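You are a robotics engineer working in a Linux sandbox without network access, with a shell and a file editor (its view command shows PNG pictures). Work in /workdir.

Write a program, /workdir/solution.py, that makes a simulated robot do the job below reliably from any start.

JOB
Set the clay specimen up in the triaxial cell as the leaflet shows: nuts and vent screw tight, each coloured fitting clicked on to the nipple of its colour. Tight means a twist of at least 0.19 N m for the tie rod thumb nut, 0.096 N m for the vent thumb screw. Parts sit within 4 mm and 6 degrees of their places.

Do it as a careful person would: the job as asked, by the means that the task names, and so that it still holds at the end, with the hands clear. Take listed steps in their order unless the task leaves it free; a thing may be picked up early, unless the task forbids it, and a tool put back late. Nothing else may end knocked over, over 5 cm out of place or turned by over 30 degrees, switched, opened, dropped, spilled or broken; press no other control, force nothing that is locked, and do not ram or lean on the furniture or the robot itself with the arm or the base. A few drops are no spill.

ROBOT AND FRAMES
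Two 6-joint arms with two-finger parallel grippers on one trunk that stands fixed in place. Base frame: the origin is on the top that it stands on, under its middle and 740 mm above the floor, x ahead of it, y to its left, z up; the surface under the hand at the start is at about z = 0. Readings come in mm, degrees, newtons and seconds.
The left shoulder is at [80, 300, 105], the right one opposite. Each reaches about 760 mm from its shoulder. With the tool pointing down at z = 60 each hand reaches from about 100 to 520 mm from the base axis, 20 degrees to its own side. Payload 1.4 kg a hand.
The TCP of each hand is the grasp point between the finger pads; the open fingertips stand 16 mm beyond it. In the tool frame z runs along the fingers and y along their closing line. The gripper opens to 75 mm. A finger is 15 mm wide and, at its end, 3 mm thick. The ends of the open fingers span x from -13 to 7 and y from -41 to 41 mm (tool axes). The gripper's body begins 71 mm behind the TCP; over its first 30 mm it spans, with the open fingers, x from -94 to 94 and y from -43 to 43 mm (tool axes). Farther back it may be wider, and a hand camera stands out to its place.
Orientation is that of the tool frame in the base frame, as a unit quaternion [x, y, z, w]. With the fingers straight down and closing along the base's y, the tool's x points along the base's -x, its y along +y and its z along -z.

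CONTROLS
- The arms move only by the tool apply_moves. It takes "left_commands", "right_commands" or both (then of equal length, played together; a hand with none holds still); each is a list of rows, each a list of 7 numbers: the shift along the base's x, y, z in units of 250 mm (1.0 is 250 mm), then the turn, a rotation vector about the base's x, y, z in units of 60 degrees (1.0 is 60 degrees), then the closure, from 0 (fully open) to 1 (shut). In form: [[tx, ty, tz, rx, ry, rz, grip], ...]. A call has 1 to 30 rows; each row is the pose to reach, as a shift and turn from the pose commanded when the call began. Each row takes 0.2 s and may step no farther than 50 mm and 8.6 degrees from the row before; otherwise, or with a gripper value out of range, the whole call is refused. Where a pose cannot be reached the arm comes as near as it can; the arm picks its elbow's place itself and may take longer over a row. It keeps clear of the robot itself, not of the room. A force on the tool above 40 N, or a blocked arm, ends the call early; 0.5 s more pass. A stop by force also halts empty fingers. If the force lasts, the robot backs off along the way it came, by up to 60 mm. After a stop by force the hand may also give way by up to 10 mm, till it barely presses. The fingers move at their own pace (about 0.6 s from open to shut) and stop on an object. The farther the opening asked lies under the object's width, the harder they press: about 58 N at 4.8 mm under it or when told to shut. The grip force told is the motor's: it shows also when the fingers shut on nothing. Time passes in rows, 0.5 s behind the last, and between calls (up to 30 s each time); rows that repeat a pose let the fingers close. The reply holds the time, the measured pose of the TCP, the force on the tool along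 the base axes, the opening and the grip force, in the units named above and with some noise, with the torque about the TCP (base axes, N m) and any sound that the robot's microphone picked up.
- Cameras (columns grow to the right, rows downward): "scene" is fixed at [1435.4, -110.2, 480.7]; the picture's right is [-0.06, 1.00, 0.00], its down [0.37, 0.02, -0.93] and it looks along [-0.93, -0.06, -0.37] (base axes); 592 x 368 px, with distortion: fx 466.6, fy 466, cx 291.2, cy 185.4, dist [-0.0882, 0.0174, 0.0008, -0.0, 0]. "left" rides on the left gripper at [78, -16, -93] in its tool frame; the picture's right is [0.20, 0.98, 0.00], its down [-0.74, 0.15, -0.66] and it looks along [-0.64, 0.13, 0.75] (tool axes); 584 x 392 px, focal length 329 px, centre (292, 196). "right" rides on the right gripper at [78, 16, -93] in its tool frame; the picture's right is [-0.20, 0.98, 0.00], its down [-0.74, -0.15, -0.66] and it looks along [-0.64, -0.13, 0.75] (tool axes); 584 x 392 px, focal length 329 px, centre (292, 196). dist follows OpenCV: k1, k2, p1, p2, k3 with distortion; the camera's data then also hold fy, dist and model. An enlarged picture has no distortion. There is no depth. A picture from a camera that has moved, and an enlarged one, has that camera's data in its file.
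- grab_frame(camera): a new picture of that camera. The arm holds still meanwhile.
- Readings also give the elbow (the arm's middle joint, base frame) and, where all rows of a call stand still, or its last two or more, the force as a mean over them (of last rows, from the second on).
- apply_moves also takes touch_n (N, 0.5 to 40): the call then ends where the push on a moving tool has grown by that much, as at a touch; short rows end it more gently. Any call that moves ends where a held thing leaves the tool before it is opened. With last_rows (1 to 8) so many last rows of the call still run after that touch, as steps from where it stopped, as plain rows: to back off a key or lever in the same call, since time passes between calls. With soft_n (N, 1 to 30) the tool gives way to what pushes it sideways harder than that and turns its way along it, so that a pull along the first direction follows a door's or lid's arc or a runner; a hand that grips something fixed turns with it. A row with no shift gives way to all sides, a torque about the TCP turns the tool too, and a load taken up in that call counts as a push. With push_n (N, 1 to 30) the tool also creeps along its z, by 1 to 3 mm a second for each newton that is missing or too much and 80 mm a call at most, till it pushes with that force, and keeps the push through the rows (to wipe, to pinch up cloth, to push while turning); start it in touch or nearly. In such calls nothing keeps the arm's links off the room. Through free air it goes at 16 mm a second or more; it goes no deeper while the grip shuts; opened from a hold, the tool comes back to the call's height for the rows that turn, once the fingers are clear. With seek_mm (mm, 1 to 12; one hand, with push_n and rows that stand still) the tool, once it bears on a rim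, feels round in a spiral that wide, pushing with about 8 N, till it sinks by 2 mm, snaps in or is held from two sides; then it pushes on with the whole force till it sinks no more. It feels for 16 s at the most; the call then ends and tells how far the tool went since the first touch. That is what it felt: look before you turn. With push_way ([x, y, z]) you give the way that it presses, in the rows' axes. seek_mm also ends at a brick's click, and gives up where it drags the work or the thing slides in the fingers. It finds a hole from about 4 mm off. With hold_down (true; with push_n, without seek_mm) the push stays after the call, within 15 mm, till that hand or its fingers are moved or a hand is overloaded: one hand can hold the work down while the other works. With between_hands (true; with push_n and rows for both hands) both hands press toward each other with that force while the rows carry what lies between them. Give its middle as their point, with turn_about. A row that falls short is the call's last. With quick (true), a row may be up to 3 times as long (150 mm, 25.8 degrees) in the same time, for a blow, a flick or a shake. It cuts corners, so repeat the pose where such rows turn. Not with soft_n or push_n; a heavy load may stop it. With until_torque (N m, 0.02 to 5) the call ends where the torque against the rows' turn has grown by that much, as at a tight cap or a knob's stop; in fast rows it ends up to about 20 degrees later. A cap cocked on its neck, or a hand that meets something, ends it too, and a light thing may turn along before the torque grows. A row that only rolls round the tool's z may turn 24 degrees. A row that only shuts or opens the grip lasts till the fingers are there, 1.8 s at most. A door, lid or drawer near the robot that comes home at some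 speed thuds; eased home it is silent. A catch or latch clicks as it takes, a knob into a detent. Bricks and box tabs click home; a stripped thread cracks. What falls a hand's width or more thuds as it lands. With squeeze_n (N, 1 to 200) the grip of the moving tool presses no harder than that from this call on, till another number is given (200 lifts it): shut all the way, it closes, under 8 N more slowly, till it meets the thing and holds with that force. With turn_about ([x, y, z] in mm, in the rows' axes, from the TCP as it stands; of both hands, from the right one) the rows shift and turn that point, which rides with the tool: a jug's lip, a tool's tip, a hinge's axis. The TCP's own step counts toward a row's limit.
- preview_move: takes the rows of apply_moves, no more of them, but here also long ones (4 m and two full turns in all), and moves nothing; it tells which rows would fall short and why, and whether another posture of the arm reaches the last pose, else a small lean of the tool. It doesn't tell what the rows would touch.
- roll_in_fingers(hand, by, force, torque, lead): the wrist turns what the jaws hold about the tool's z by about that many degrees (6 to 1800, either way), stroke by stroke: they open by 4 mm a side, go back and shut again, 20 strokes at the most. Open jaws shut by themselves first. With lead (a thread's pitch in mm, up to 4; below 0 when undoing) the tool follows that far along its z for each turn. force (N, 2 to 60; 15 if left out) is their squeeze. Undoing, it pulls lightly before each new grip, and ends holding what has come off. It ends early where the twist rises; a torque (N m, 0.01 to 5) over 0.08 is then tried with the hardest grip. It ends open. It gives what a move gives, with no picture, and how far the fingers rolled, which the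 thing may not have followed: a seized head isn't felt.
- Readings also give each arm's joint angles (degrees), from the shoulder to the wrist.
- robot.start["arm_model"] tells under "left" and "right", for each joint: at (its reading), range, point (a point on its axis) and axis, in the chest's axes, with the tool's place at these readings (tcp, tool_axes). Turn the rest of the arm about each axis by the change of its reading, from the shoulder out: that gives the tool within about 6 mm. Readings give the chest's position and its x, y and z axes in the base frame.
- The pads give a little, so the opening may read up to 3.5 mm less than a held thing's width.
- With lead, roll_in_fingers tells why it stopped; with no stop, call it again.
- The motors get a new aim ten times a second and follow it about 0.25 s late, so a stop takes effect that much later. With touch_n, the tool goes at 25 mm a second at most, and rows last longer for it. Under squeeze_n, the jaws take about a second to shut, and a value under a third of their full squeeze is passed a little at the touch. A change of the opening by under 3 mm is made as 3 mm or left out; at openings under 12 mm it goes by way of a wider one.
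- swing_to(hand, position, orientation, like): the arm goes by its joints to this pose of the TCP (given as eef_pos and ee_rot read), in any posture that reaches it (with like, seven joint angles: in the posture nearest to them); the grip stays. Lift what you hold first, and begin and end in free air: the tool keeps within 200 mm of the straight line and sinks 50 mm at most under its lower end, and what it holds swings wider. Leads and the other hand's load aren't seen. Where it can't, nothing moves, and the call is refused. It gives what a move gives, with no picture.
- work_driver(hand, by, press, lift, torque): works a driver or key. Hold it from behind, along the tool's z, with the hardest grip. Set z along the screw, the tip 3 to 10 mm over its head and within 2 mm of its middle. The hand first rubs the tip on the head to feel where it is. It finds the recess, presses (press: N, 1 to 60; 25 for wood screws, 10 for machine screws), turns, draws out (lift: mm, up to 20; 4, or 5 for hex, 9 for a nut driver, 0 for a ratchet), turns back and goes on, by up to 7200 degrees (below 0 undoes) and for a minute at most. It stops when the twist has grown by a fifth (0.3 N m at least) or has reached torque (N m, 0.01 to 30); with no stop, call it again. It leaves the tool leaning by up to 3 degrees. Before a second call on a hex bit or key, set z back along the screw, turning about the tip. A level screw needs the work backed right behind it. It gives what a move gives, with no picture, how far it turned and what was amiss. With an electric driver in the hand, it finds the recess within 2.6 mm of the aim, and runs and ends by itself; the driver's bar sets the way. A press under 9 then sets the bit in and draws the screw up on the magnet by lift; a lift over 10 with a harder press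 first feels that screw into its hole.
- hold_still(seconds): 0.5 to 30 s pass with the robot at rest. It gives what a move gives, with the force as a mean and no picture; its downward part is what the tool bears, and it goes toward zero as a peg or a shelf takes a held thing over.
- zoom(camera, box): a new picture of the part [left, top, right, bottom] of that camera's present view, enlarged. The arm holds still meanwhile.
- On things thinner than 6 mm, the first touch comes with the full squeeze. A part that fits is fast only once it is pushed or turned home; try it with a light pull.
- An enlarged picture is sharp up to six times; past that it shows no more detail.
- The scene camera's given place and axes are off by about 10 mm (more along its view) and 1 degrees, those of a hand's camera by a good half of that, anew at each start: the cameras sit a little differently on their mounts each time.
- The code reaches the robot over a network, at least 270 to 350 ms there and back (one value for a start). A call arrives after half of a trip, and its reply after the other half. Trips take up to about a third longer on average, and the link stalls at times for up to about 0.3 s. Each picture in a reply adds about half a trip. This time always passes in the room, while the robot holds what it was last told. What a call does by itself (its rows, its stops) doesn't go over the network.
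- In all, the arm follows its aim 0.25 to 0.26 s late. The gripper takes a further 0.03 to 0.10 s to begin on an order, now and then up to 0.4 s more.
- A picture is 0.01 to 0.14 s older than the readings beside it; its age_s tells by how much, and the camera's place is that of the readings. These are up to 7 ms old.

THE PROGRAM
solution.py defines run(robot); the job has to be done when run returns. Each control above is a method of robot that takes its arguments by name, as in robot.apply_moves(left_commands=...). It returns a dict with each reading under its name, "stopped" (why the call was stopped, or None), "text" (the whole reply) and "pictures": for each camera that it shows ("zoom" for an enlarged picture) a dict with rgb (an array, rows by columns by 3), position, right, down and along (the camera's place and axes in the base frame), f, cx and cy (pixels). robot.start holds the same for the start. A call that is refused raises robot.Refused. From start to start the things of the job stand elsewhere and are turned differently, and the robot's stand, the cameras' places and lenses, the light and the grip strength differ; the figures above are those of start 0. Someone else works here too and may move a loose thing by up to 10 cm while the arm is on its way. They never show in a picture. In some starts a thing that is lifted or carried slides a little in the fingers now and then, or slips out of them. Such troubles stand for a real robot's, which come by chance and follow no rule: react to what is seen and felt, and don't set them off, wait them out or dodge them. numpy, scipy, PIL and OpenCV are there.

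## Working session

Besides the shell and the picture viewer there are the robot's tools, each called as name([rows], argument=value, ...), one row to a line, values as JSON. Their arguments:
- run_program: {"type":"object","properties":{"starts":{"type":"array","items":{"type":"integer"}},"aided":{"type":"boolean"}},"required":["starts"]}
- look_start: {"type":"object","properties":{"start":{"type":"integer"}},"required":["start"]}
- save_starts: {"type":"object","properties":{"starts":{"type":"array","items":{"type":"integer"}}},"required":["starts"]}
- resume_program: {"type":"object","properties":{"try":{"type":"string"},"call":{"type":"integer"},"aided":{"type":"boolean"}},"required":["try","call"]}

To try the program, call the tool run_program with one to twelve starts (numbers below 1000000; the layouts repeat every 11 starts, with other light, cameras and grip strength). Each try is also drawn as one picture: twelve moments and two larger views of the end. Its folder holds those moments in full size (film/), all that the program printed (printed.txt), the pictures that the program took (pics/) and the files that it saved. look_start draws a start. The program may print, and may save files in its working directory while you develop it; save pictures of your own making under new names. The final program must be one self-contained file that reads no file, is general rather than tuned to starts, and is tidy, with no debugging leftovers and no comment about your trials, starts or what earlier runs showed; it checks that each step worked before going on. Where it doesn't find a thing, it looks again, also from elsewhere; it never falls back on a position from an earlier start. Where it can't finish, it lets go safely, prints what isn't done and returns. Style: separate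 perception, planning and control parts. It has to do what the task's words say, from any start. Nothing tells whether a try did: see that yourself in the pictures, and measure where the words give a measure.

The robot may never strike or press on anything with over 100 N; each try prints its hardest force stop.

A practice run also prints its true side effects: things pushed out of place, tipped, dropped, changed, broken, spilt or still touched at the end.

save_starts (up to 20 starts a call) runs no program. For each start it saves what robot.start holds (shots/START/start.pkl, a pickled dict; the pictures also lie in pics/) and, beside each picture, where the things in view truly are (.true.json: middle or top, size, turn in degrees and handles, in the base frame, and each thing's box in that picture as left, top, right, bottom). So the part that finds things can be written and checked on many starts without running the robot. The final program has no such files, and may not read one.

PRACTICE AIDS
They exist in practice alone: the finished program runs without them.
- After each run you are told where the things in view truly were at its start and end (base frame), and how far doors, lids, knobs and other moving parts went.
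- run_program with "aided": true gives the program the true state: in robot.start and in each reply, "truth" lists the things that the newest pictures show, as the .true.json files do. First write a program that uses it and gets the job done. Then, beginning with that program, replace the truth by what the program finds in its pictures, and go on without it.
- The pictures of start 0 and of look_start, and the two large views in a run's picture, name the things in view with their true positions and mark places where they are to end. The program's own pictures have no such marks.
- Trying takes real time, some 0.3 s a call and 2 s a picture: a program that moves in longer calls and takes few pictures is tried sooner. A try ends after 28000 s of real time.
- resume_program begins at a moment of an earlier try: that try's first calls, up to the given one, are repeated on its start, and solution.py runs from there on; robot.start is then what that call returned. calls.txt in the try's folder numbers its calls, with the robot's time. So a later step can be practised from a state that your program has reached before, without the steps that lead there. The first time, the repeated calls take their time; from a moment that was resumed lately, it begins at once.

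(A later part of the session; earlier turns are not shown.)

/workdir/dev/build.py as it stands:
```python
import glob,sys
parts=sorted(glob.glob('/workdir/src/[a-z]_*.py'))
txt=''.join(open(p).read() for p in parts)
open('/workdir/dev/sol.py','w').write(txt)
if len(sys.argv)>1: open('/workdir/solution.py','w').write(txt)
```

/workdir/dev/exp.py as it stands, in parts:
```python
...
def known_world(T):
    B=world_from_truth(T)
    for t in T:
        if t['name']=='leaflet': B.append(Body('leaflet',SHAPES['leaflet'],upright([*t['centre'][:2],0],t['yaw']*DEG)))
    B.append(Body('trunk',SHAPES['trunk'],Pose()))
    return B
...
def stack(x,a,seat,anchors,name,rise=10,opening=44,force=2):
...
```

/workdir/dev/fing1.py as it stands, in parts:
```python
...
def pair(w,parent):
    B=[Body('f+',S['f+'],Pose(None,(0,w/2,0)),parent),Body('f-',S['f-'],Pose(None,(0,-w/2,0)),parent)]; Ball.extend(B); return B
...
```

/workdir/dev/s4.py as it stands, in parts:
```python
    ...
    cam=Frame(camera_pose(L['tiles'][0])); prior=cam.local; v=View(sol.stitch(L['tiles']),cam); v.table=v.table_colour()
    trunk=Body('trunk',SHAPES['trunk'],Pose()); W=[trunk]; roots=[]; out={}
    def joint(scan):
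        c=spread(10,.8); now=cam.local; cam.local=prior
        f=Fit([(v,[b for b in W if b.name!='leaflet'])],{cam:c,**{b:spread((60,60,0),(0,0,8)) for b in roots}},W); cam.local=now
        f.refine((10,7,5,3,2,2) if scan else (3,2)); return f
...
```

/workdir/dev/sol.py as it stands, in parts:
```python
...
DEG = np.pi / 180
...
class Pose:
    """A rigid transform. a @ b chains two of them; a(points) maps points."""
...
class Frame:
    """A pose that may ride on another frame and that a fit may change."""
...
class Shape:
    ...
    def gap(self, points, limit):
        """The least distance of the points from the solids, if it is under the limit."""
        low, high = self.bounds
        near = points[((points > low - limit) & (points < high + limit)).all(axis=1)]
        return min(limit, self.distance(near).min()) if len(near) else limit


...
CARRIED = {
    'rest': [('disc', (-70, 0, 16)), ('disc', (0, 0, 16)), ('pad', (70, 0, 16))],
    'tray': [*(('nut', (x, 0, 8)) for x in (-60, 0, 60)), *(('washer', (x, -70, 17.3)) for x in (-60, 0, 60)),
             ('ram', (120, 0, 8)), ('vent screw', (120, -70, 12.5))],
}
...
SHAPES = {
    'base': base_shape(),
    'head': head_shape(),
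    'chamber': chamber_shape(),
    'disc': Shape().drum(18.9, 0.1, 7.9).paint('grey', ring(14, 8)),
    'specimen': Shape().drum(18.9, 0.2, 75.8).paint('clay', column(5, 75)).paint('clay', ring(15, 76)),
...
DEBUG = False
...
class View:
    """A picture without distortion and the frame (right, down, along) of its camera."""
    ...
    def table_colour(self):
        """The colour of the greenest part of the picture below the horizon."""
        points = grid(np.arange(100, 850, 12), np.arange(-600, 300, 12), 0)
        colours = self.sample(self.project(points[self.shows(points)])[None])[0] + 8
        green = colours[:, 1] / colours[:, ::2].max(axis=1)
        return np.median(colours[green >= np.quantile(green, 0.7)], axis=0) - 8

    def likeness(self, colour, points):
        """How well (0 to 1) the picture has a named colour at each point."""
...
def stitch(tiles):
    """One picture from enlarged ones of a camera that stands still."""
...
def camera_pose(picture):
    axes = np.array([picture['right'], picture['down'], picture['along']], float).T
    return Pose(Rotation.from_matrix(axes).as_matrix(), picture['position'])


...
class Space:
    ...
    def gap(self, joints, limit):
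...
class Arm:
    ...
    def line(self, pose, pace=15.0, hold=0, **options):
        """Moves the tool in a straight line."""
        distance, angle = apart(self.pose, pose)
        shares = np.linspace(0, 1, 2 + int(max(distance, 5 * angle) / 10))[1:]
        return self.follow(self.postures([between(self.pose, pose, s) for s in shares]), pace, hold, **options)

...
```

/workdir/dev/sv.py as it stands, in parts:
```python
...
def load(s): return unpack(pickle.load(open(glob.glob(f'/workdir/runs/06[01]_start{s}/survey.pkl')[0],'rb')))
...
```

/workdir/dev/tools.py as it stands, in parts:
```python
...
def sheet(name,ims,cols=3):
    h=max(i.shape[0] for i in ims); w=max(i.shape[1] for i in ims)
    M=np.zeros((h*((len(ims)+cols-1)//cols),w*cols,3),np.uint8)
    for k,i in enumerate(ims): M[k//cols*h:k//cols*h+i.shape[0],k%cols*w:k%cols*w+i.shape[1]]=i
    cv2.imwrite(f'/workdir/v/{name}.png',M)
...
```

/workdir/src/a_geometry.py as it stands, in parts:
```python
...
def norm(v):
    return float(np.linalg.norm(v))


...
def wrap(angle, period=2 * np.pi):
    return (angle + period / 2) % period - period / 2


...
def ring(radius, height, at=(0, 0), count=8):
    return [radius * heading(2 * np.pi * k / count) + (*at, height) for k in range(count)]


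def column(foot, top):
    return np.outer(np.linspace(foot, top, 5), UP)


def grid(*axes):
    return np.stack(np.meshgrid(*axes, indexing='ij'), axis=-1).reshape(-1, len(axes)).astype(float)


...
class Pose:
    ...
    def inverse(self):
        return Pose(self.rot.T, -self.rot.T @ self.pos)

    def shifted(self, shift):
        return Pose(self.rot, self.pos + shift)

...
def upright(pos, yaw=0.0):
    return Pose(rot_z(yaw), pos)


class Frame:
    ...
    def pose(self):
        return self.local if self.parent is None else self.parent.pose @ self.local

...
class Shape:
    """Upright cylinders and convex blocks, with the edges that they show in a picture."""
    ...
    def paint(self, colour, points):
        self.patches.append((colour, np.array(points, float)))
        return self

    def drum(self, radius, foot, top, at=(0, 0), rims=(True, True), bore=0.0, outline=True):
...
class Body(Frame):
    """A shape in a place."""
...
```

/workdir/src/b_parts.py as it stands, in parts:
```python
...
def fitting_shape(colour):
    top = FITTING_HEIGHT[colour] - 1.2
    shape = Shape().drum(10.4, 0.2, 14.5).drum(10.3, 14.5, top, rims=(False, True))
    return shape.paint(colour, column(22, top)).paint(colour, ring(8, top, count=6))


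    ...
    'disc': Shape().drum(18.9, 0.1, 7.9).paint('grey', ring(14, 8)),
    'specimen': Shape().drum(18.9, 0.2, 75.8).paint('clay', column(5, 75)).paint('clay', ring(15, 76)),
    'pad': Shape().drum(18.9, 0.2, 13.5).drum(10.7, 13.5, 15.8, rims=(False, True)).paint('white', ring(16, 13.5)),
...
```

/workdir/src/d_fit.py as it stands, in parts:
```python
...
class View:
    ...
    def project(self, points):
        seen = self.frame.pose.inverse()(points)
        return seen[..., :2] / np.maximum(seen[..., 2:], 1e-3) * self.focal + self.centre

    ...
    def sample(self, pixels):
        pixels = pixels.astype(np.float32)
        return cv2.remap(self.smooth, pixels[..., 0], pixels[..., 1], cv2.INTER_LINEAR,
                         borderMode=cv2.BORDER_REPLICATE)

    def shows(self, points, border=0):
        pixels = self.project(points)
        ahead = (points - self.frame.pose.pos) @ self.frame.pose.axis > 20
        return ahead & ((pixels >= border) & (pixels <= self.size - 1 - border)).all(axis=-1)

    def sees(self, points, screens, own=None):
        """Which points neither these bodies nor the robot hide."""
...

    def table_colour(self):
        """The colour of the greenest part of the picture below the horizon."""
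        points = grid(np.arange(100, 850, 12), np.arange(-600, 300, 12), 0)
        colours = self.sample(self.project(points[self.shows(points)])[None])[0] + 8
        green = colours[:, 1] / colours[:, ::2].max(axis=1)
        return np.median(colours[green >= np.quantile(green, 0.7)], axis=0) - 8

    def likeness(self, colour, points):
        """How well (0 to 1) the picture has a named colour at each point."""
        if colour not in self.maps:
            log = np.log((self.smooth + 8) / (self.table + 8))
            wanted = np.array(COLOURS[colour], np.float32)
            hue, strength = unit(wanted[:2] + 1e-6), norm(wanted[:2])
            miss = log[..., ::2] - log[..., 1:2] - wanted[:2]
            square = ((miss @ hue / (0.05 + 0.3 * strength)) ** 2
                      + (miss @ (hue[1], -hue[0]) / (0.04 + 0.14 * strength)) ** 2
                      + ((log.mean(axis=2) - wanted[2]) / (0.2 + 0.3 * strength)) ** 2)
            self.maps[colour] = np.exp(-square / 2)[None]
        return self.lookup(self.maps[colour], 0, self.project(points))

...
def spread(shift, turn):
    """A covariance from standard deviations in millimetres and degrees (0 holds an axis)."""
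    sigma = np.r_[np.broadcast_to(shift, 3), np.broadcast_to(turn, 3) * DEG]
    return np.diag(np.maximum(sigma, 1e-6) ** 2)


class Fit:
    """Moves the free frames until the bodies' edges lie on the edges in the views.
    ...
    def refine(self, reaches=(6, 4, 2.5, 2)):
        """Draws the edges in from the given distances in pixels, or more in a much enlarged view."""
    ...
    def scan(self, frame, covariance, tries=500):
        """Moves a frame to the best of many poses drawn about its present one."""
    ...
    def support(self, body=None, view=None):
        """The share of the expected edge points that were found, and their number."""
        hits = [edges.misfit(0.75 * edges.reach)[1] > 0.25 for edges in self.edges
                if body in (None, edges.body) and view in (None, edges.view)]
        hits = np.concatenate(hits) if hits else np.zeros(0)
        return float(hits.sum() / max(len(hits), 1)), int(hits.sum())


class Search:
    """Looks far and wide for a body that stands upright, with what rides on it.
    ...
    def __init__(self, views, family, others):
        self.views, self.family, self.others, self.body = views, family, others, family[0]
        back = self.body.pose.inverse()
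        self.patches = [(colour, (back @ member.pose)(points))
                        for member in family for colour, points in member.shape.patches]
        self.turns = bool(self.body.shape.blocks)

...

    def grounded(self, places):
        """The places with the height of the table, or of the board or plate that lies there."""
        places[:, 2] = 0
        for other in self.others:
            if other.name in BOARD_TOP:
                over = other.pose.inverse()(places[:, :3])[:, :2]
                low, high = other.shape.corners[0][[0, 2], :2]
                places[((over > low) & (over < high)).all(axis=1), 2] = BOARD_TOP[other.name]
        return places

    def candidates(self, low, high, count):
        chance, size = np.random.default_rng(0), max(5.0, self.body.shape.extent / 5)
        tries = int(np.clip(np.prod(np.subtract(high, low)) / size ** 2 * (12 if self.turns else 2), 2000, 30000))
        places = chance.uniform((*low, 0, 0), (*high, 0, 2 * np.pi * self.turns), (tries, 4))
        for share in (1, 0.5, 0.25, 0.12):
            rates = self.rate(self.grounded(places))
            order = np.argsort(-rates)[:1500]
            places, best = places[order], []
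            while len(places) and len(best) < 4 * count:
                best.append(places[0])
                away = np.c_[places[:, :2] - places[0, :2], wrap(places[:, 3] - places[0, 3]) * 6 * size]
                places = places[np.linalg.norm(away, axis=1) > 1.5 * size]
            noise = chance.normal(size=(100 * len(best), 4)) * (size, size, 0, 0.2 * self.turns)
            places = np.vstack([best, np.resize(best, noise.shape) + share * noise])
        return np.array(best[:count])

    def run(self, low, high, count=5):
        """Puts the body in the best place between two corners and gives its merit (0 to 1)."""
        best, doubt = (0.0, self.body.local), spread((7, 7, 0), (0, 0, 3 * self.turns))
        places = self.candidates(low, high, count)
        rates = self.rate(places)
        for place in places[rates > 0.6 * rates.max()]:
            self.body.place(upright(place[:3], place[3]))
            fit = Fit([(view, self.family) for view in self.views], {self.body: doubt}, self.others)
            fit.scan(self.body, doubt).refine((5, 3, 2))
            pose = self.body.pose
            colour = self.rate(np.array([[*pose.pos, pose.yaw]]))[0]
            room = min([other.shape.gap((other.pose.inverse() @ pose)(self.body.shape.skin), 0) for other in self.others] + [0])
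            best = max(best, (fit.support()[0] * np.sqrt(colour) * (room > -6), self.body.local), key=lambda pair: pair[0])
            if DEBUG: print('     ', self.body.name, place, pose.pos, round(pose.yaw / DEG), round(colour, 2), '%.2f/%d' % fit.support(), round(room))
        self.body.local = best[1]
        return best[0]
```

```bash
cd /workdir/dev; export OMP_NUM_THREADS=1; python3 s4.py 21 | cut -c1-150; python3 - <<'E'
from sv import *
import sol
ims=[]
for s in (21,20):
    L=load(s); cam=Frame(camera_pose(L['tiles'][0])); v=View(sol.stitch(L['tiles']),cam); v.table=v.table_colour()
    for c in('table','wood','grey','white'):
        v.likeness(c,np.zeros((1,3))); ims.append(cv2.resize((v.maps[c][0]*255).astype(np.uint8),None,fx=.25,fy=.25,interpolation=cv2.INTER_AREA)[...,None].repeat(3,2))
sheet('h',ims,4)
E
```

```text
      head [ 638.96 -379.      0.      0.  ] [ 645.36 -382.05   -0.  ] 0 0.8 0.64/194 0
      head [ 620.35 -390.11    0.      0.  ] [ 645.33 -382.05   -0.  ] 0 0.8 0.64/194 0
      rest [ 105.38 -568.76    0.      1.67] [ 107.96 -566.16   -0.  ] 90 0.62 0.38/104 0
      rest [  99.   -566.72    0.      0.66] [ 108.88 -564.83   -0.  ] 47 0.49 0.43/115 0
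      rest [  92.75 -580.19    0.      1.45] [ 102.39 -566.32    0.  ] 83 0.57 0.38/105 0
      rest [405.58 -71.39   0.     5.8 ] [396.21 -85.38   0.  ] -35 0.52 0.25/86 0
      rest [  85.57 -576.8     0.      2.  ] [  85.71 -585.14   -0.  ] 119 0.51 0.43/115 0
      specimen [642.56 -82.71   0.     0.  ] [636.09 -80.36  -0.  ] 0 0.74 0.56/63 0
      specimen [661.51 -87.43   0.     0.  ] [636.01 -80.34  -0.  ] 0 0.74 0.54/61 0
      specimen [630.38 -78.08   0.     0.  ] [621.98 -76.11  -0.  ] 0 0.66 1.00/112 0
      specimen [674.63 -90.22   0.     0.  ] [652.39 -85.34  -0.  ] 0 0.81 0.47/54 0
      specimen [687.01 -95.5    0.     0.  ] [661.37 -88.    -0.  ] 0 0.85 0.42/49 0
      leaflet [ 599.46 -560.49    0.      0.59] [ 595.25 -562.8     0.  ] 34 0.7 0.29/94 -3
      leaflet [ 478.14 -572.83    0.      2.07] [ 463.65 -575.19    0.  ] 124 0.59 0.36/114 0
      leaflet [ 517.04 -573.16    0.      1.  ] [ 519.02 -573.45    0.  ] 54 0.67 0.19/60 0
      leaflet [ 416.11 -592.51    0.      1.7 ] [ 426.95 -591.21    0.  ] 102 0.63 0.23/74 0
      leaflet [ 599.66 -547.44    0.      4.54] [ 598.98 -551.84   -0.  ] -105 0.64 0.38/60 0
      base [ 352.77 -118.02    0.      2.54] [ 351.55 -118.75    0.  ] 145 0.72 0.77/593 0
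      base [ 391.56 -133.05    0.      2.92] [ 385.48 -157.21   -0.  ] 170 0.35 0.28/213 0
      tray [117.16  24.69   0.     2.13] [112.33  28.03   0.  ] 121 0.56 0.94/489 0
      tray [ 184.11 -416.9     0.      2.75] [ 200.88 -426.78    0.  ] 155 0.31 0.31/139 0
      tray [ 230.5  -396.36    0.      3.11] [ 234.78 -406.5     0.  ] -173 0.34 0.37/179 0
      tray [ 166.1  -396.27    0.      3.08] [ 187.81 -406.72   -0.  ] 178 0.32 0.34/171 0
      tray [ 220.24 -391.23    0.      3.41] [ 239.72 -399.25    0.  ] -161 0.23 0.31/161 0
      yellow [396.96 169.31   0.     0.  ] [379.58 178.03  -0.  ] 0 0.68 1.00/61 0
      yellow [389.9  173.75   0.     0.  ] [379.56 178.05  -0.  ] 0 0.68 1.00/61 0
      yellow [408.53 164.01   0.     0.  ] [403.7  166.12  -0.  ] 0 0.82 0.60/37 0
      yellow [382.12 175.56   0.     0.  ] [379.53 178.05  -0.  ] 0 0.68 1.00/61 0
      yellow [419.88 158.1    0.     0.  ] [403.59 166.18   0.  ] 0 0.82 0.61/38 0
      red [343.13 217.17   0.     0.  ] [326.96 226.2   -0.  ] 0 0.79 1.00/41 0
      red [337.23 222.08   0.     0.  ] [326.92 226.25  -0.  ] 0 0.79 0.98/41 0
      red [329.99 224.3    0.     0.  ] [326.9  226.25  -0.  ] 0 0.79 1.00/42 0
      red [350.35 214.66   0.     0.  ] [359.23 209.56  -0.  ] 0 0.54 0.55/21 0
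      red [333.12 215.65   0.     0.  ] [326.92 226.24  -0.  ] 0 0.79 1.00/42 0
      blue [ 647.76 -322.41    0.      0.  ] [ 650.9  -338.42    0.  ] 0 0.93 0.20/11 -5
      blue [ 639.43 -322.44    0.      0.  ] [ 617.04 -311.28    0.  ] 0 0.95 0.37/22 -5
      blue [ 655.36 -322.09    0.      0.  ] [ 650.96 -338.7     0.  ] 0 0.93 0.23/11 -5
      blue [ 661.2  -328.21    0.      0.  ] [ 650.99 -338.89    0.  ] 0 0.94 0.25/12 -5
      blue [ 642.42 -313.15    0.      0.  ] [ 617.15 -311.28    0.  ] 0 0.95 0.34/20 -5
      chamber [ 398.21 -256.45    0.      0.  ] [ 390.04 -255.46    0.  ] 0 0.85 0.30/122 0
      chamber [ 346.81 -255.28    0.      0.  ] [ 337.15 -263.63    0.  ] 0 0.75 0.28/107 -2
      chamber [ 465.07 -259.99    0.      0.  ] [ 472.68 -263.43   -0.  ] 0 0.79 0.82/359 0
      chamber [ 372.72 -255.94    0.      0.  ] [ 389.63 -255.46    0.  ] 0 0.85 0.30/122 0
      chamber [ 425.61 -250.95    0.      0.  ] [ 440.15 -262.72    0.  ] 0 0.79 0.23/99 0
21 4.0 [152. 180. 167.] 0.57 0.31 0.81 0.3 0.65 0.7 0.83 0.89 0.36 0.73 cam [  2.19 -41.1   65.41  -0.21  -0.32  -0.03] 
    {'head': [-78, 6], 'rest': [-717, -359, -11], 'spec': [-78, 6], 'leaf': [133, -33, 131], 'base': [-78, 5, 0], 'tray': [-76, 3, 0], 'yell': [-78, 5
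```

View /workdir/v/h.png

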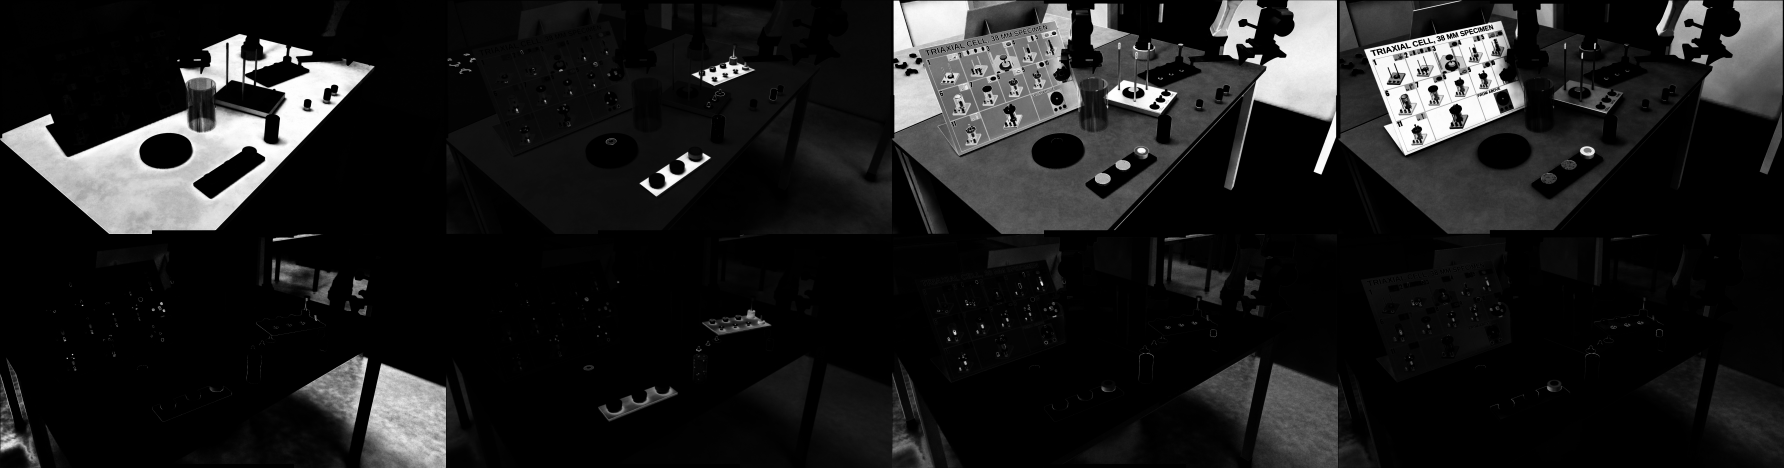

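```bash
cd /workdir; export OMP_NUM_THREADS=1; python3 - <<'E'
p='src/d_fit.py'; s=open(p).read()
a=s.index("    def table_colour(self):"); b=s.index("    def likeness(")
s=s[:a]+'''    def commonest(self, points):
        """The colour that most of these points have."""
        colours = self.sample(self.project(points[self.shows(points)])[None])[0]
        log = np.log(colours + 8)
        tones = np.c_[log[:, ::2] - log[:, 1:2], log[:, 1] / 6]
        alike = np.linalg.norm(tones - tones[:, None], axis=2) < 0.045
        return np.median(colours[alike[alike.sum(axis=1).argmax()]], axis=0)

'''+s[b:]
a=s.index("        back = self.body.pose.inverse()\n        self.patches"); b=s.index("    def grounded(")
s=s[:a]+'''        self.turns, self.patches = bool(self.body.shape.blocks), {}
        for member in family:
            for colour, points in member.shape.patches:
                self.patches.setdefault(colour, []).extend((self.body.pose.inverse() @ member.pose)(points))

    def rate(self, places):
        """How well the colours fit at each place (x, y, z, yaw), in the view where they fit best."""
        cos, sin = np.cos(places[:, 3:]), np.sin(places[:, 3:])
        rates = np.ones((len(self.views), len(places)))
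        for colour, points in self.patches.items():
            x, y, z = np.transpose(points)
            points = np.stack([cos * x - sin * y, sin * x + cos * y, 0 * cos + z], axis=-1) + places[:, None, :3]
            alike = [other for other in self.others if colour in dict(other.shape.patches)]
            for view, rate in zip(self.views, rates):
                likeness = view.likeness(colour, points)
                likely = likeness > 0.15
                behind = 1.5 * points[likely] - 0.5 * view.frame.pose.pos
                likeness[likely] *= view.sees(points[likely], self.others) * (0.4 + 0.6 * view.sees(behind, alike))
                rate *= (0.03 + likeness.mean(axis=1)) ** (1 / len(self.patches))
        return rates.max(axis=0)

'''+s[b:]
s=s.replace("places = places[np.linalg.norm(away, axis=1) > 1.5 * size]","places = places[np.linalg.norm(away, axis=1) > 8 + 1.5 * size]")
s=s.replace("spread((7, 7, 0), (0, 0, 3 * self.turns))","spread((10, 10, 0), (0, 0, 3 * self.turns))")
open(p,'w').write(s)
p='src/b_parts.py'; s=open(p).read()
s=s.replace("paint(colour, column(22, top)).paint(colour, ring(8, top, count=6))","paint(colour, column(20, top)).paint(colour, ring(8, top, count=6)).paint(colour, ring(8, 19, count=6))")
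s=s.replace("""Shape().drum(18.9, 0.2, 75.8).paint('clay', column(5, 75)).paint('clay', ring(15, 76)),""","""Shape().drum(18.9, 0.2, 75.8).paint('clay', ring(16, 3) + ring(16, 38) + ring(16, 76)),""")
open(p,'w').write(s)
p='dev/s4.py'; s=open(p).read()
s=s.replace("v.table=v.table_colour()","v.table=v.commonest(grid(np.arange(300,800,18),np.arange(-420,100,18),0))")
s=s.replace("W=[trunk]; roots=[]","W=[]; roots=[]")
s=s.replace("""    err={}
""","""    c=spread((15,15,0),0); f=Fit([(v,[trunk])],{trunk:c},W); f.scan(trunk,c).refine(); out['trunk']='%.2f'%f.support()[0]; W.append(trunk); d=trunk.pose.pos
    for b in roots+[cam,trunk]: b.local=b.local.shifted(-d)
    joint(False)
    err={}
""")
open(p,'w').write(s)
E
python3 dev/build.py; cd dev; timeout 550 python3 s4.py
```

```text
11 4.5 [155. 172. 150.] 0.8 0.72 0.88 0.57 0.8 0.74 0.9 0.91 0.81 0.36 0.90 cam [ 3.47 -4.91 -0.04 -0.2  -0.15  0.02] 
    {'head': [-3, 1], 'rest': [-3, 2, 0], 'spec': [-3, 1], 'leaf': [41, -36, 0], 'base': [-2, 1, 1], 'tray': [-1, 0, 0], 'yell': [-1, 0], 'red': [-1, 0], 'blue': [-1, 1], 'cham': [-86, 7]}
12 4.6 [154. 176. 158.] 0.32 0.37 0.54 0.43 0.49 0.17 0.85 0.87 0.83 0.34 0.91 cam [13.09 -0.03 -2.42 -0.01 -0.5  -0.05] 
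    {'head': [4, 5], 'rest': [2, 6, 1], 'spec': [1, 5], 'leaf': [55, -73, -2], 'base': [0, 4, 0], 'tray': [-52, 79, -62], 'yell': [0, 2], 'red': [-1, 3], 'blue': [0, 3], 'cham': [-78, 18]}
13 4.0 [164. 185. 167.] 0.27 0.55 0.71 0.26 0.73 0.65 0.21 0.17 0.29 0.2 0.89 cam [-2.22 -1.64 -0.47 -0.1  -0.33 -0.01] 
    {'head': [-1, -7], 'rest': [-1, -7, 1], 'spec': [-1, -7], 'leaf': [12, 695, -159], 'base': [0, -9, 0], 'tray': [2, -11, 0], 'yell': [-163, -178], 'red': [334, -249], 'blue': [-66, -664], 'cham': [-205, 45]}
14 4.3 [169. 188. 171.] 0.56 0.49 0.88 0.58 0.81 0.77 0.81 0.91 0.83 0.8 0.95 cam [ 5.73 -3.21  1.91 -0.12 -0.2   0.02] 
    {'head': [-3, 3], 'rest': [-2, 3, -180], 'spec': [-3, 3], 'base': [-2, 2, 0], 'tray': [0, 1, 0], 'yell': [-2, 2], 'red': [-2, 1], 'blue': [-2, 2], 'cham': [-3, 3]}
15 3.7 [141. 162. 144.] 0.61 0.74 0.84 0.49 0.77 0.75 0.91 0.92 0.79 0.73 0.94 cam [-9.43 -3.01  0.81 -0.11  0.35  0.17] 
    {'head': [-5, -6], 'rest': [-3, -5, -1], 'spec': [-2, -4], 'base': [-3, -3, -1], 'tray': [1, -2, 0], 'yell': [1, -3], 'red': [0, -2], 'blue': [0, -3], 'cham': [-5, -4]}
16 4.5 [159. 184. 166.] 0.65 0.63 0.64 0.57 0.37 0.71 0.85 0.88 0.81 0.65 0.76 cam [ 0.7  -4.5   1.71 -0.18 -0.1  -0.07] 
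    {'head': [-3, 1], 'rest': [0, -1, 0], 'spec': [-4, 1], 'base': [-4, 1, 0], 'tray': [-1, -1, 0], 'red': [-3, 0], 'blue': [-3, 0], 'cham': [-4, 2]}
17 3.8 [150. 174. 157.] 0.36 0.7 0.82 0.57 0.64 0.67 0.58 0.9 0.78 0.73 0.94 cam [ 0.76 -1.98  0.47 -0.09 -0.02  0.05] 
    {'head': [-2, 0], 'rest': [-2, 0, 0], 'spec': [-1, 1], 'leaf': [61, -66, -1], 'base': [-1, 0, 0], 'tray': [1, 0, 0], 'yell': [0, 0], 'red': [1, 0], 'blue': [-1, 1], 'cham': [-3, 0]}
18 4.1 [144. 168. 158.] 0.75 0.27 0.85 0.65 0.74 0.78 0.66 0.91 0.83 0.65 0.59 cam [-5.91 -3.55 -5.65 -0.24  0.41  0.32] 
    {'head': [-1, -2], 'rest': [-474, -273, 1], 'spec': [4, 0], 'leaf': [-8, 10, 0], 'base': [4, 1, -1], 'tray': [8, 1, -1], 'yell': [7, 1], 'red': [9, 1], 'blue': [8, 1], 'cham': [2, 1]}
19 4.0 [145. 172. 159.] 0.45 0.68 0.74 0.36 0.75 0.64 0.88 0.9 0.79 0.81 0.95 cam [ 5.43 -1.82 -0.29 -0.09 -0.2   0.04] 
    {'head': [-1, 2], 'rest': [0, 3, 0], 'spec': [0, 2], 'leaf': [142, -28, -99], 'base': [-1, 1, 1], 'tray': [3, 1, 0], 'yell': [1, 1], 'red': [1, 1], 'blue': [0, 1], 'cham': [-2, 2]}
20 4.0 [163. 216. 207.] 0.3 0.48 0.73 0.53 0.79 0.68 0.82 0.91 0.81 0.69 0.92 cam [-5.36 -4.78  2.67 -0.16  0.19  0.22] 
    {'head': [-6, -4], 'rest': [-5, -4, -1], 'spec': [-3, -3], 'base': [-3, -2, 0], 'tray': [0, -1, 0], 'red': [0, -2], 'blue': [-1, -2], 'cham': [-6, -3]}
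21 4.1 [153. 182. 168.] 0.57 0.73 0.89 0.51 0.81 0.74 0.89 0.92 0.8 0.74 0.91 cam [-2.58 -5.83  1.68 -0.2   0.08  0.15] 
    {'head': [-6, -2], 'rest': [-5, -1, 0], 'spec': [-4, -1], 'leaf': [25, -49, 0], 'base': [-4, 0, -1], 'tray': [-1, 0, -1], 'yell': [-2, -1], 'red': [-1, 0], 'blue': [-3, 0], 'cham': [-6, 0]}
```

```bash
cd /workdir/dev; export OMP_NUM_THREADS=1; python3 - <<'E'
from sv import *
import sol
TR=pickle.load(open('tr.pkl','rb')); ims=[]
for s in (11,18,19,21):
    L=load(s); W=known_world(TR[s]['T']); cam=Frame(Pose(*TR[s]['cam'])); v=View(sol.stitch(L['tiles']),cam)
    lf=[b for b in W if b.name=='leaflet'][0]; im=v.rgb[:,:,::-1].copy()
    for a,b in lf.shape.lines: cv2.line(im,*[tuple(v.project(lf.pose(p)).round().astype(int).tolist()) for p in(a,b)],(255,0,255),1)
    for p in lf.shape.corners[0]: cv2.circle(im,tuple(v.project(lf.pose(p)).round().astype(int).tolist()),3,(0,0,255),1)
    ims.append(im[50:750,:850])
sheet('h',ims,2)
E
```

```text
(no output)
```

View /workdir/v/h.png

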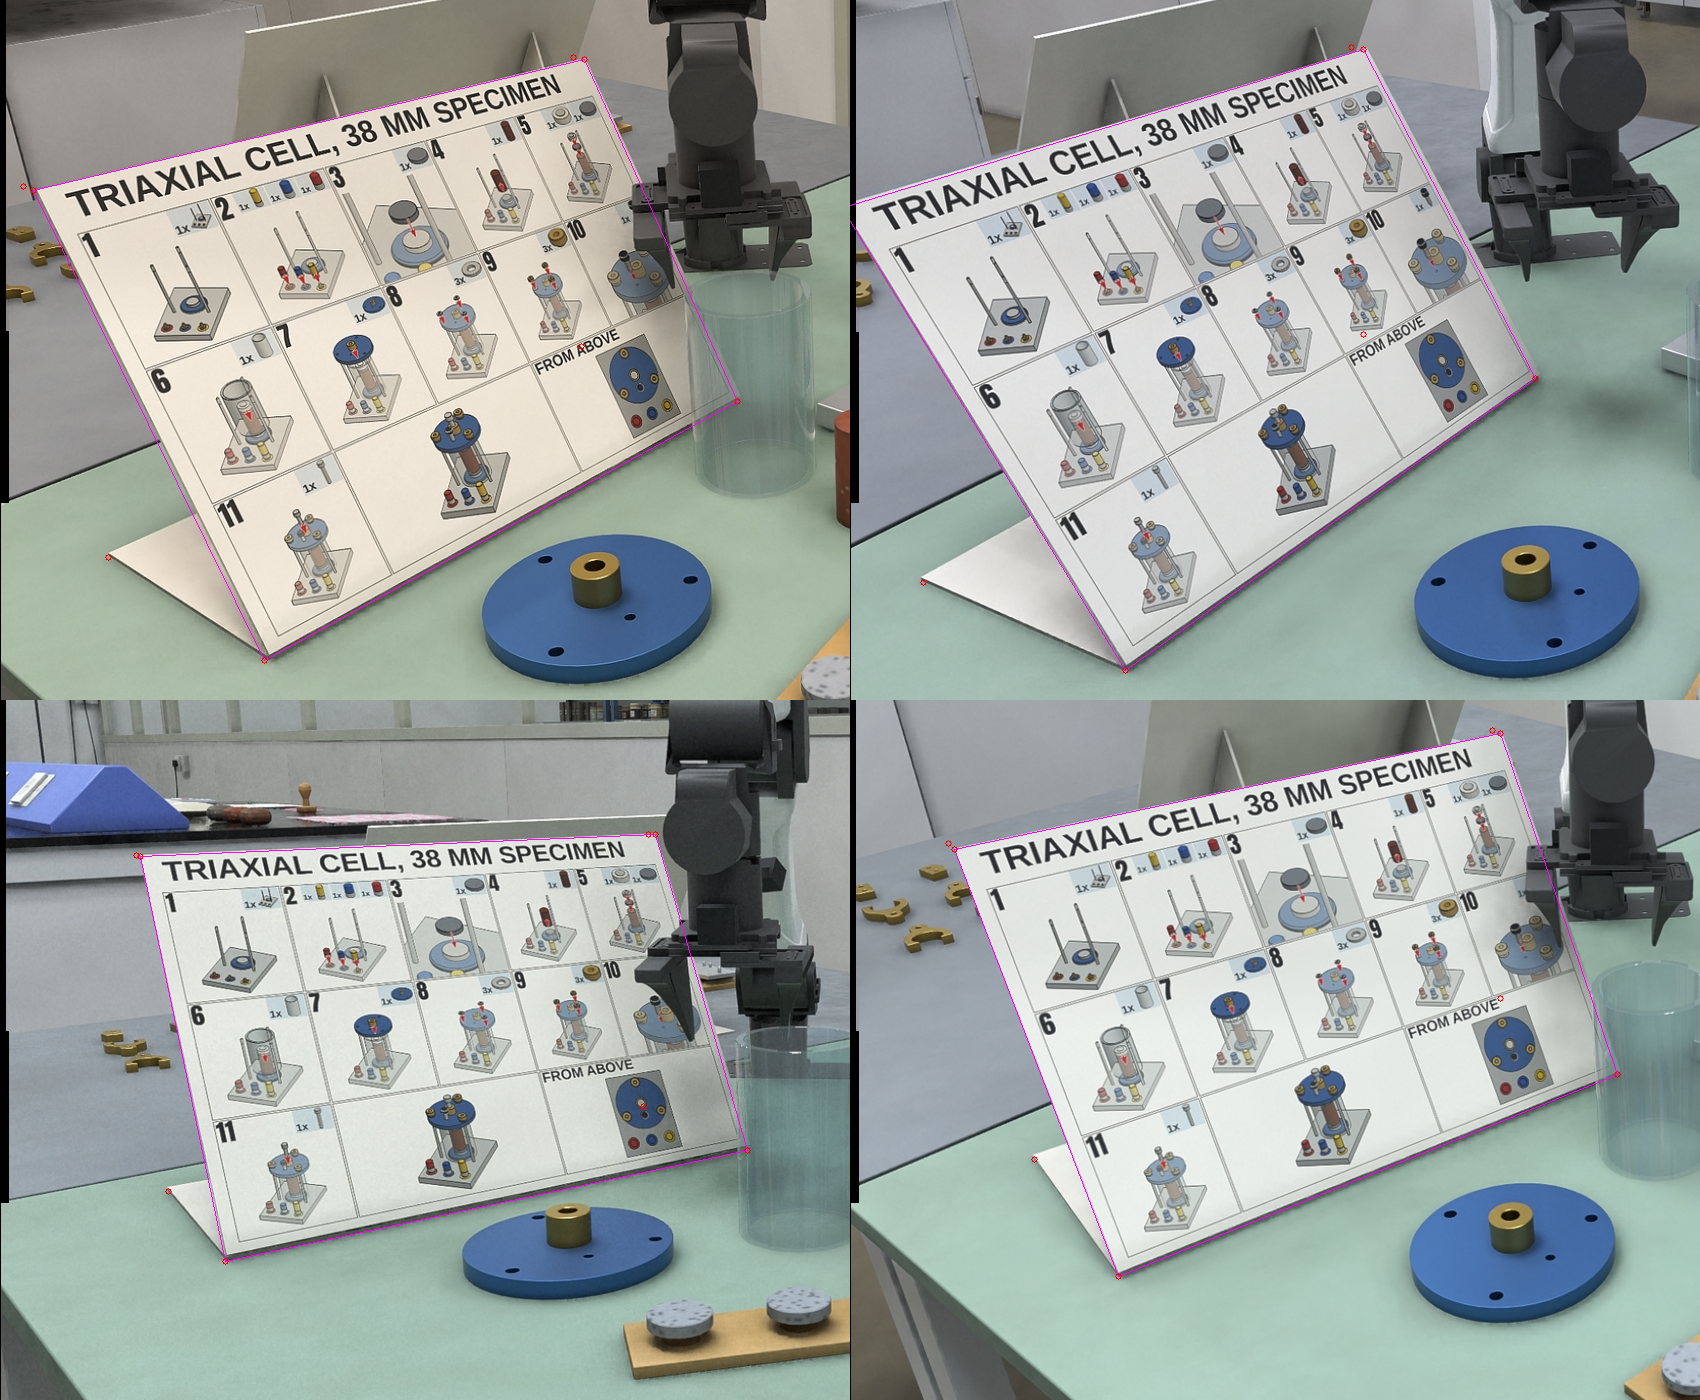

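```bash
cd /workdir; export OMP_NUM_THREADS=1; python3 - <<'E'
p='src/d_fit.py'; s=open(p).read()
a=s.index("    def candidates(self")
s=s[:a]+'''    def candidates(self, low, high, count):
        chance, size = np.random.default_rng(0), np.clip(self.body.shape.extent / 6, 5, 18)
        tries = int(np.clip(np.prod(np.subtract(high, low)) / size ** 2 * (20 if self.turns else 2), 3000, 50000))
        places = chance.uniform((*low, 0, 0), (*high, 0, 2 * np.pi * self.turns), (tries, 4))
        for share in (1, 0.7, 0.4, 0.2, 0):
            places, best = places[np.argsort(-self.rate(self.grounded(places)))[:2500]], []
            while len(places) and len(best) < 5 * count:
                best.append(places[0])
                away = np.c_[places[:, :2] - places[0, :2], wrap(places[:, 3] - places[0, 3]) * 6 * size]
                places = places[np.linalg.norm(away, axis=1) > 8 + 1.5 * size]
            noise = chance.normal(size=(100 * len(best), 4)) * (size, size, 0, 0.2 * self.turns)
            places = np.vstack([best, np.resize(best, noise.shape) + share * noise])
        return np.array(best[:count])

    def merit(self, fit):
        pose = self.body.pose
        if any(other.shape.gap((other.pose.inverse() @ pose)(self.body.shape.skin), 0) < -7 for other in self.others
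               if self.body.shape.opaque or other.shape.blocks):
            return 0.0
        return fit.support()[0] * np.sqrt(self.rate(np.array([[*pose.pos, pose.yaw]]))[0])

    def run(self, low, high, rise=0.0, count=6):
        """Puts the body in the best place between two corners and gives its merit (0 to 1).

        `rise` is how far from the table the cameras' errors may make it seem.
        """
        found, reach = [(0.0, self.body.local)], max(10, self.body.shape.extent / 12)
        places = self.candidates(low, high, count)
        rates = self.rate(places)
        for place in places[rates > 0.6 * rates.max()]:
            self.body.place(upright(place[:3], place[3]))
            fit = Fit([(view, self.family) for view in self.views],
                      {self.body: spread((50, 50, rise), (0, 0, 5 * self.turns))}, self.others)
            fit.scan(self.body, spread((reach, reach, 0), (0, 0, 3 * self.turns)), 800)
            found.append((self.merit(fit.refine((8, 6, 4, 3, 2) if rise > 2 else (5, 3, 2))), self.body.local))
            if DEBUG: print('     ', self.body.name, place, self.body.pose.pos, round(self.body.pose.yaw / DEG), round(found[-1][0], 2), '%.2f/%d' % fit.support())
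        merit, self.body.local = max(found, key=lambda pair: pair[0])
        return merit
'''
open(p,'w').write(s)
p='dev/s4.py'; s=open(p).read()
a=s.index("    def joint"); b=s.index("    c=spread((15")
s=s[:a]+'''    def joint():
        c=spread(10,.8); now=[x.local for x in [cam]+roots]; cam.local=prior
        for b in roots: b.local=upright(b.pose.pos*(1,1,0),b.pose.yaw)
        f=Fit([(v,[b for b in W if b.name!='leaflet'])],{cam:c,**{b:spread((80,80,.05),(0,0,8*bool(b.shape.blocks))) for b in roots}},W)
        for x,p in zip([cam]+roots,now): x.local=p
        f.refine((3,2)); return f
    for name,rise in(('head',15),('specimen',8),('base',8),('leaflet',0),('rest',3),('tray',3),('yellow',0),('red',0),('blue',0),('chamber',0)):
        b=Body(name,SHAPES[name],Pose()); fam=[b]+[Body(n,SHAPES[n],Pose(None,p),b) for n,p in CARRIED.get(name,())]
        out[name]=round(Search([v],fam,W).run((50,-700),(950,350),rise),2); W+=fam; roots.append(b)
        if rise: f=joint()
'''+s[b:].replace("joint(False)","joint()")
open(p,'w').write(s)
E
python3 dev/build.py; cd dev; timeout 550 python3 s4.py
```

```text
11 7.2 [155. 172. 150.] 0.8 0.88 0.8 0.63 0.79 0.73 0.89 0.91 0.8 0.72 0.94 cam [ 1.09 -5.57  0.4  -0.23 -0.06  0.03] 
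    {'head': [-4, 0], 'spec': [-4, 1], 'base': [-2, 0, 1], 'leaf': [-9, 1, 0], 'rest': [-4, 1, 0], 'tray': [-1, 0, -1], 'yell': [-1, 0], 'red': [-1, 0], 'blue': [-2, 1], 'cham': [-4, 0]}
12 6.8 [154. 176. 158.] 0.56 0.83 0.69 0.58 0.79 0.66 0.85 0.87 0.83 0.62 0.90 cam [13.58 -2.11  0.14 -0.09 -0.52 -0.07] 
    {'head': [1, 6], 'spec': [-2, 6], 'base': [-2, 5, 0], 'leaf': [-7, 1, 1], 'rest': [-1, 7, 1], 'tray': [0, 1, 0], 'yell': [-2, 3], 'red': [-3, 3], 'blue': [-2, 4], 'cham': [-1, 6]}
13 7.0 [164. 185. 167.] 0.53 0.84 0.73 0.28 0.79 0.62 0.82 0.83 0.82 0.22 0.89 cam [-2.48 -2.18 -0.67 -0.12 -0.32  0.01] 
    {'head': [-1, -8], 'spec': [-2, -7], 'base': [-1, -9, 0], 'leaf': [171, -24, -105], 'rest': [-1, -7, 1], 'tray': [2, -11, 0], 'yell': [-1, -9], 'red': [-1, -10], 'blue': [-1, -9], 'cham': [-222, 5]}
14 6.5 [169. 188. 171.] 0.65 0.89 0.81 0.72 0.81 0.78 0.81 0.91 0.83 0.81 0.97 cam [ 5.8  -2.91  2.05 -0.11 -0.2   0.01] 
    {'head': [-3, 3], 'spec': [-3, 3], 'base': [-2, 2, 0], 'rest': [-2, 3, 0], 'tray': [0, 1, 0], 'yell': [-2, 2], 'red': [-2, 1], 'blue': [-2, 2], 'cham': [-3, 3]}
15 6.0 [141. 162. 144.] 0.61 0.84 0.77 0.55 0.77 0.74 0.91 0.92 0.79 0.73 0.93 cam [-12.6   -3.06   1.23  -0.11   0.47   0.2 ] 
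    {'head': [-6, -7], 'spec': [-2, -5], 'base': [-3, -4, -1], 'rest': [-4, -6, -1], 'tray': [1, -2, -1], 'yell': [2, -4], 'red': [1, -3], 'blue': [1, -4], 'cham': [-5, -5]}
16 7.0 [159. 184. 166.] 0.7 0.88 0.66 0.82 0.84 0.71 0.85 0.87 0.81 0.65 0.65 cam [-0.98 -2.65 -2.39 -0.16 -0.28 -0.15] 
    {'head': [-1, -5], 'spec': [-3, -5], 'base': [-3, -6, 0], 'rest': [-1, -4, 0], 'tray': [0, -8, 0], 'red': [-3, -6], 'blue': [-3, -6], 'cham': [-2, -4]}
17 6.4 [150. 174. 157.] 0.58 0.82 0.63 0.46 0.79 0.65 0.58 0.9 0.77 0.73 0.94 cam [ 6.89 -1.88 -0.44 -0.09 -0.26 -0.01] 
    {'head': [-1, 3], 'spec': [-1, 3], 'base': [0, 2, 0], 'leaf': [52, -59, 0], 'rest': [-1, 3, 0], 'tray': [1, 1, 0], 'yell': [-1, 2], 'red': [0, 1], 'blue': [-1, 2], 'cham': [-1, 2]}
18 6.2 [144. 168. 158.] 0.77 0.86 0.73 0.79 0.86 0.78 0.66 0.89 0.83 0.64 0.87 cam [-7.65 -4.87  1.27 -0.19  0.28  0.23] 
    {'head': [-6, -3], 'spec': [-3, -3], 'base': [-3, -1, -1], 'leaf': [-15, 5, 0], 'rest': [-5, -3, 0], 'tray': [0, -2, -1], 'yell': [-1, -2], 'red': [1, -2], 'blue': [0, -2], 'cham': [-4, -1]}
19 6.8 [145. 172. 159.] 0.64 0.78 0.75 0.37 0.86 0.62 0.9 0.9 0.79 0.81 0.96 cam [24.14 -1.13 -2.52 -0.09 -0.92 -0.13] 
    {'head': [4, 10], 'spec': [1, 10], 'base': [0, 7, 1], 'leaf': [33, -25, 1], 'rest': [3, 12, 1], 'tray': [2, 3, 0], 'yell': [-1, 6], 'red': [-2, 6], 'blue': [-1, 6], 'cham': [2, 9]}
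20 6.3 [163. 216. 207.] 0.66 0.85 0.79 0.49 0.79 0.73 0.83 0.93 0.81 0.68 0.91 cam [ 0.12 -4.34  1.71 -0.16 -0.02  0.14] 
    {'head': [-5, -2], 'spec': [-3, -1], 'base': [-2, -1, 0], 'rest': [-4, -1, -1], 'tray': [0, 0, 0], 'red': [-1, -1], 'blue': [-2, 0], 'cham': [-5, -1]}
21 5.8 [153. 182. 168.] 0.79 0.89 0.82 0.68 0.88 0.77 0.89 0.92 0.8 0.75 0.92 cam [-2.73 -5.92  1.68 -0.2   0.09  0.15] 
    {'head': [-6, -2], 'spec': [-4, -1], 'base': [-4, -1, -1], 'leaf': [-7, 2, 0], 'rest': [-5, -1, 0], 'tray': [-1, 0, -1], 'yell': [-2, -1], 'red': [-1, 0], 'blue': [-3, 0], 'cham': [-6, 0]}
```

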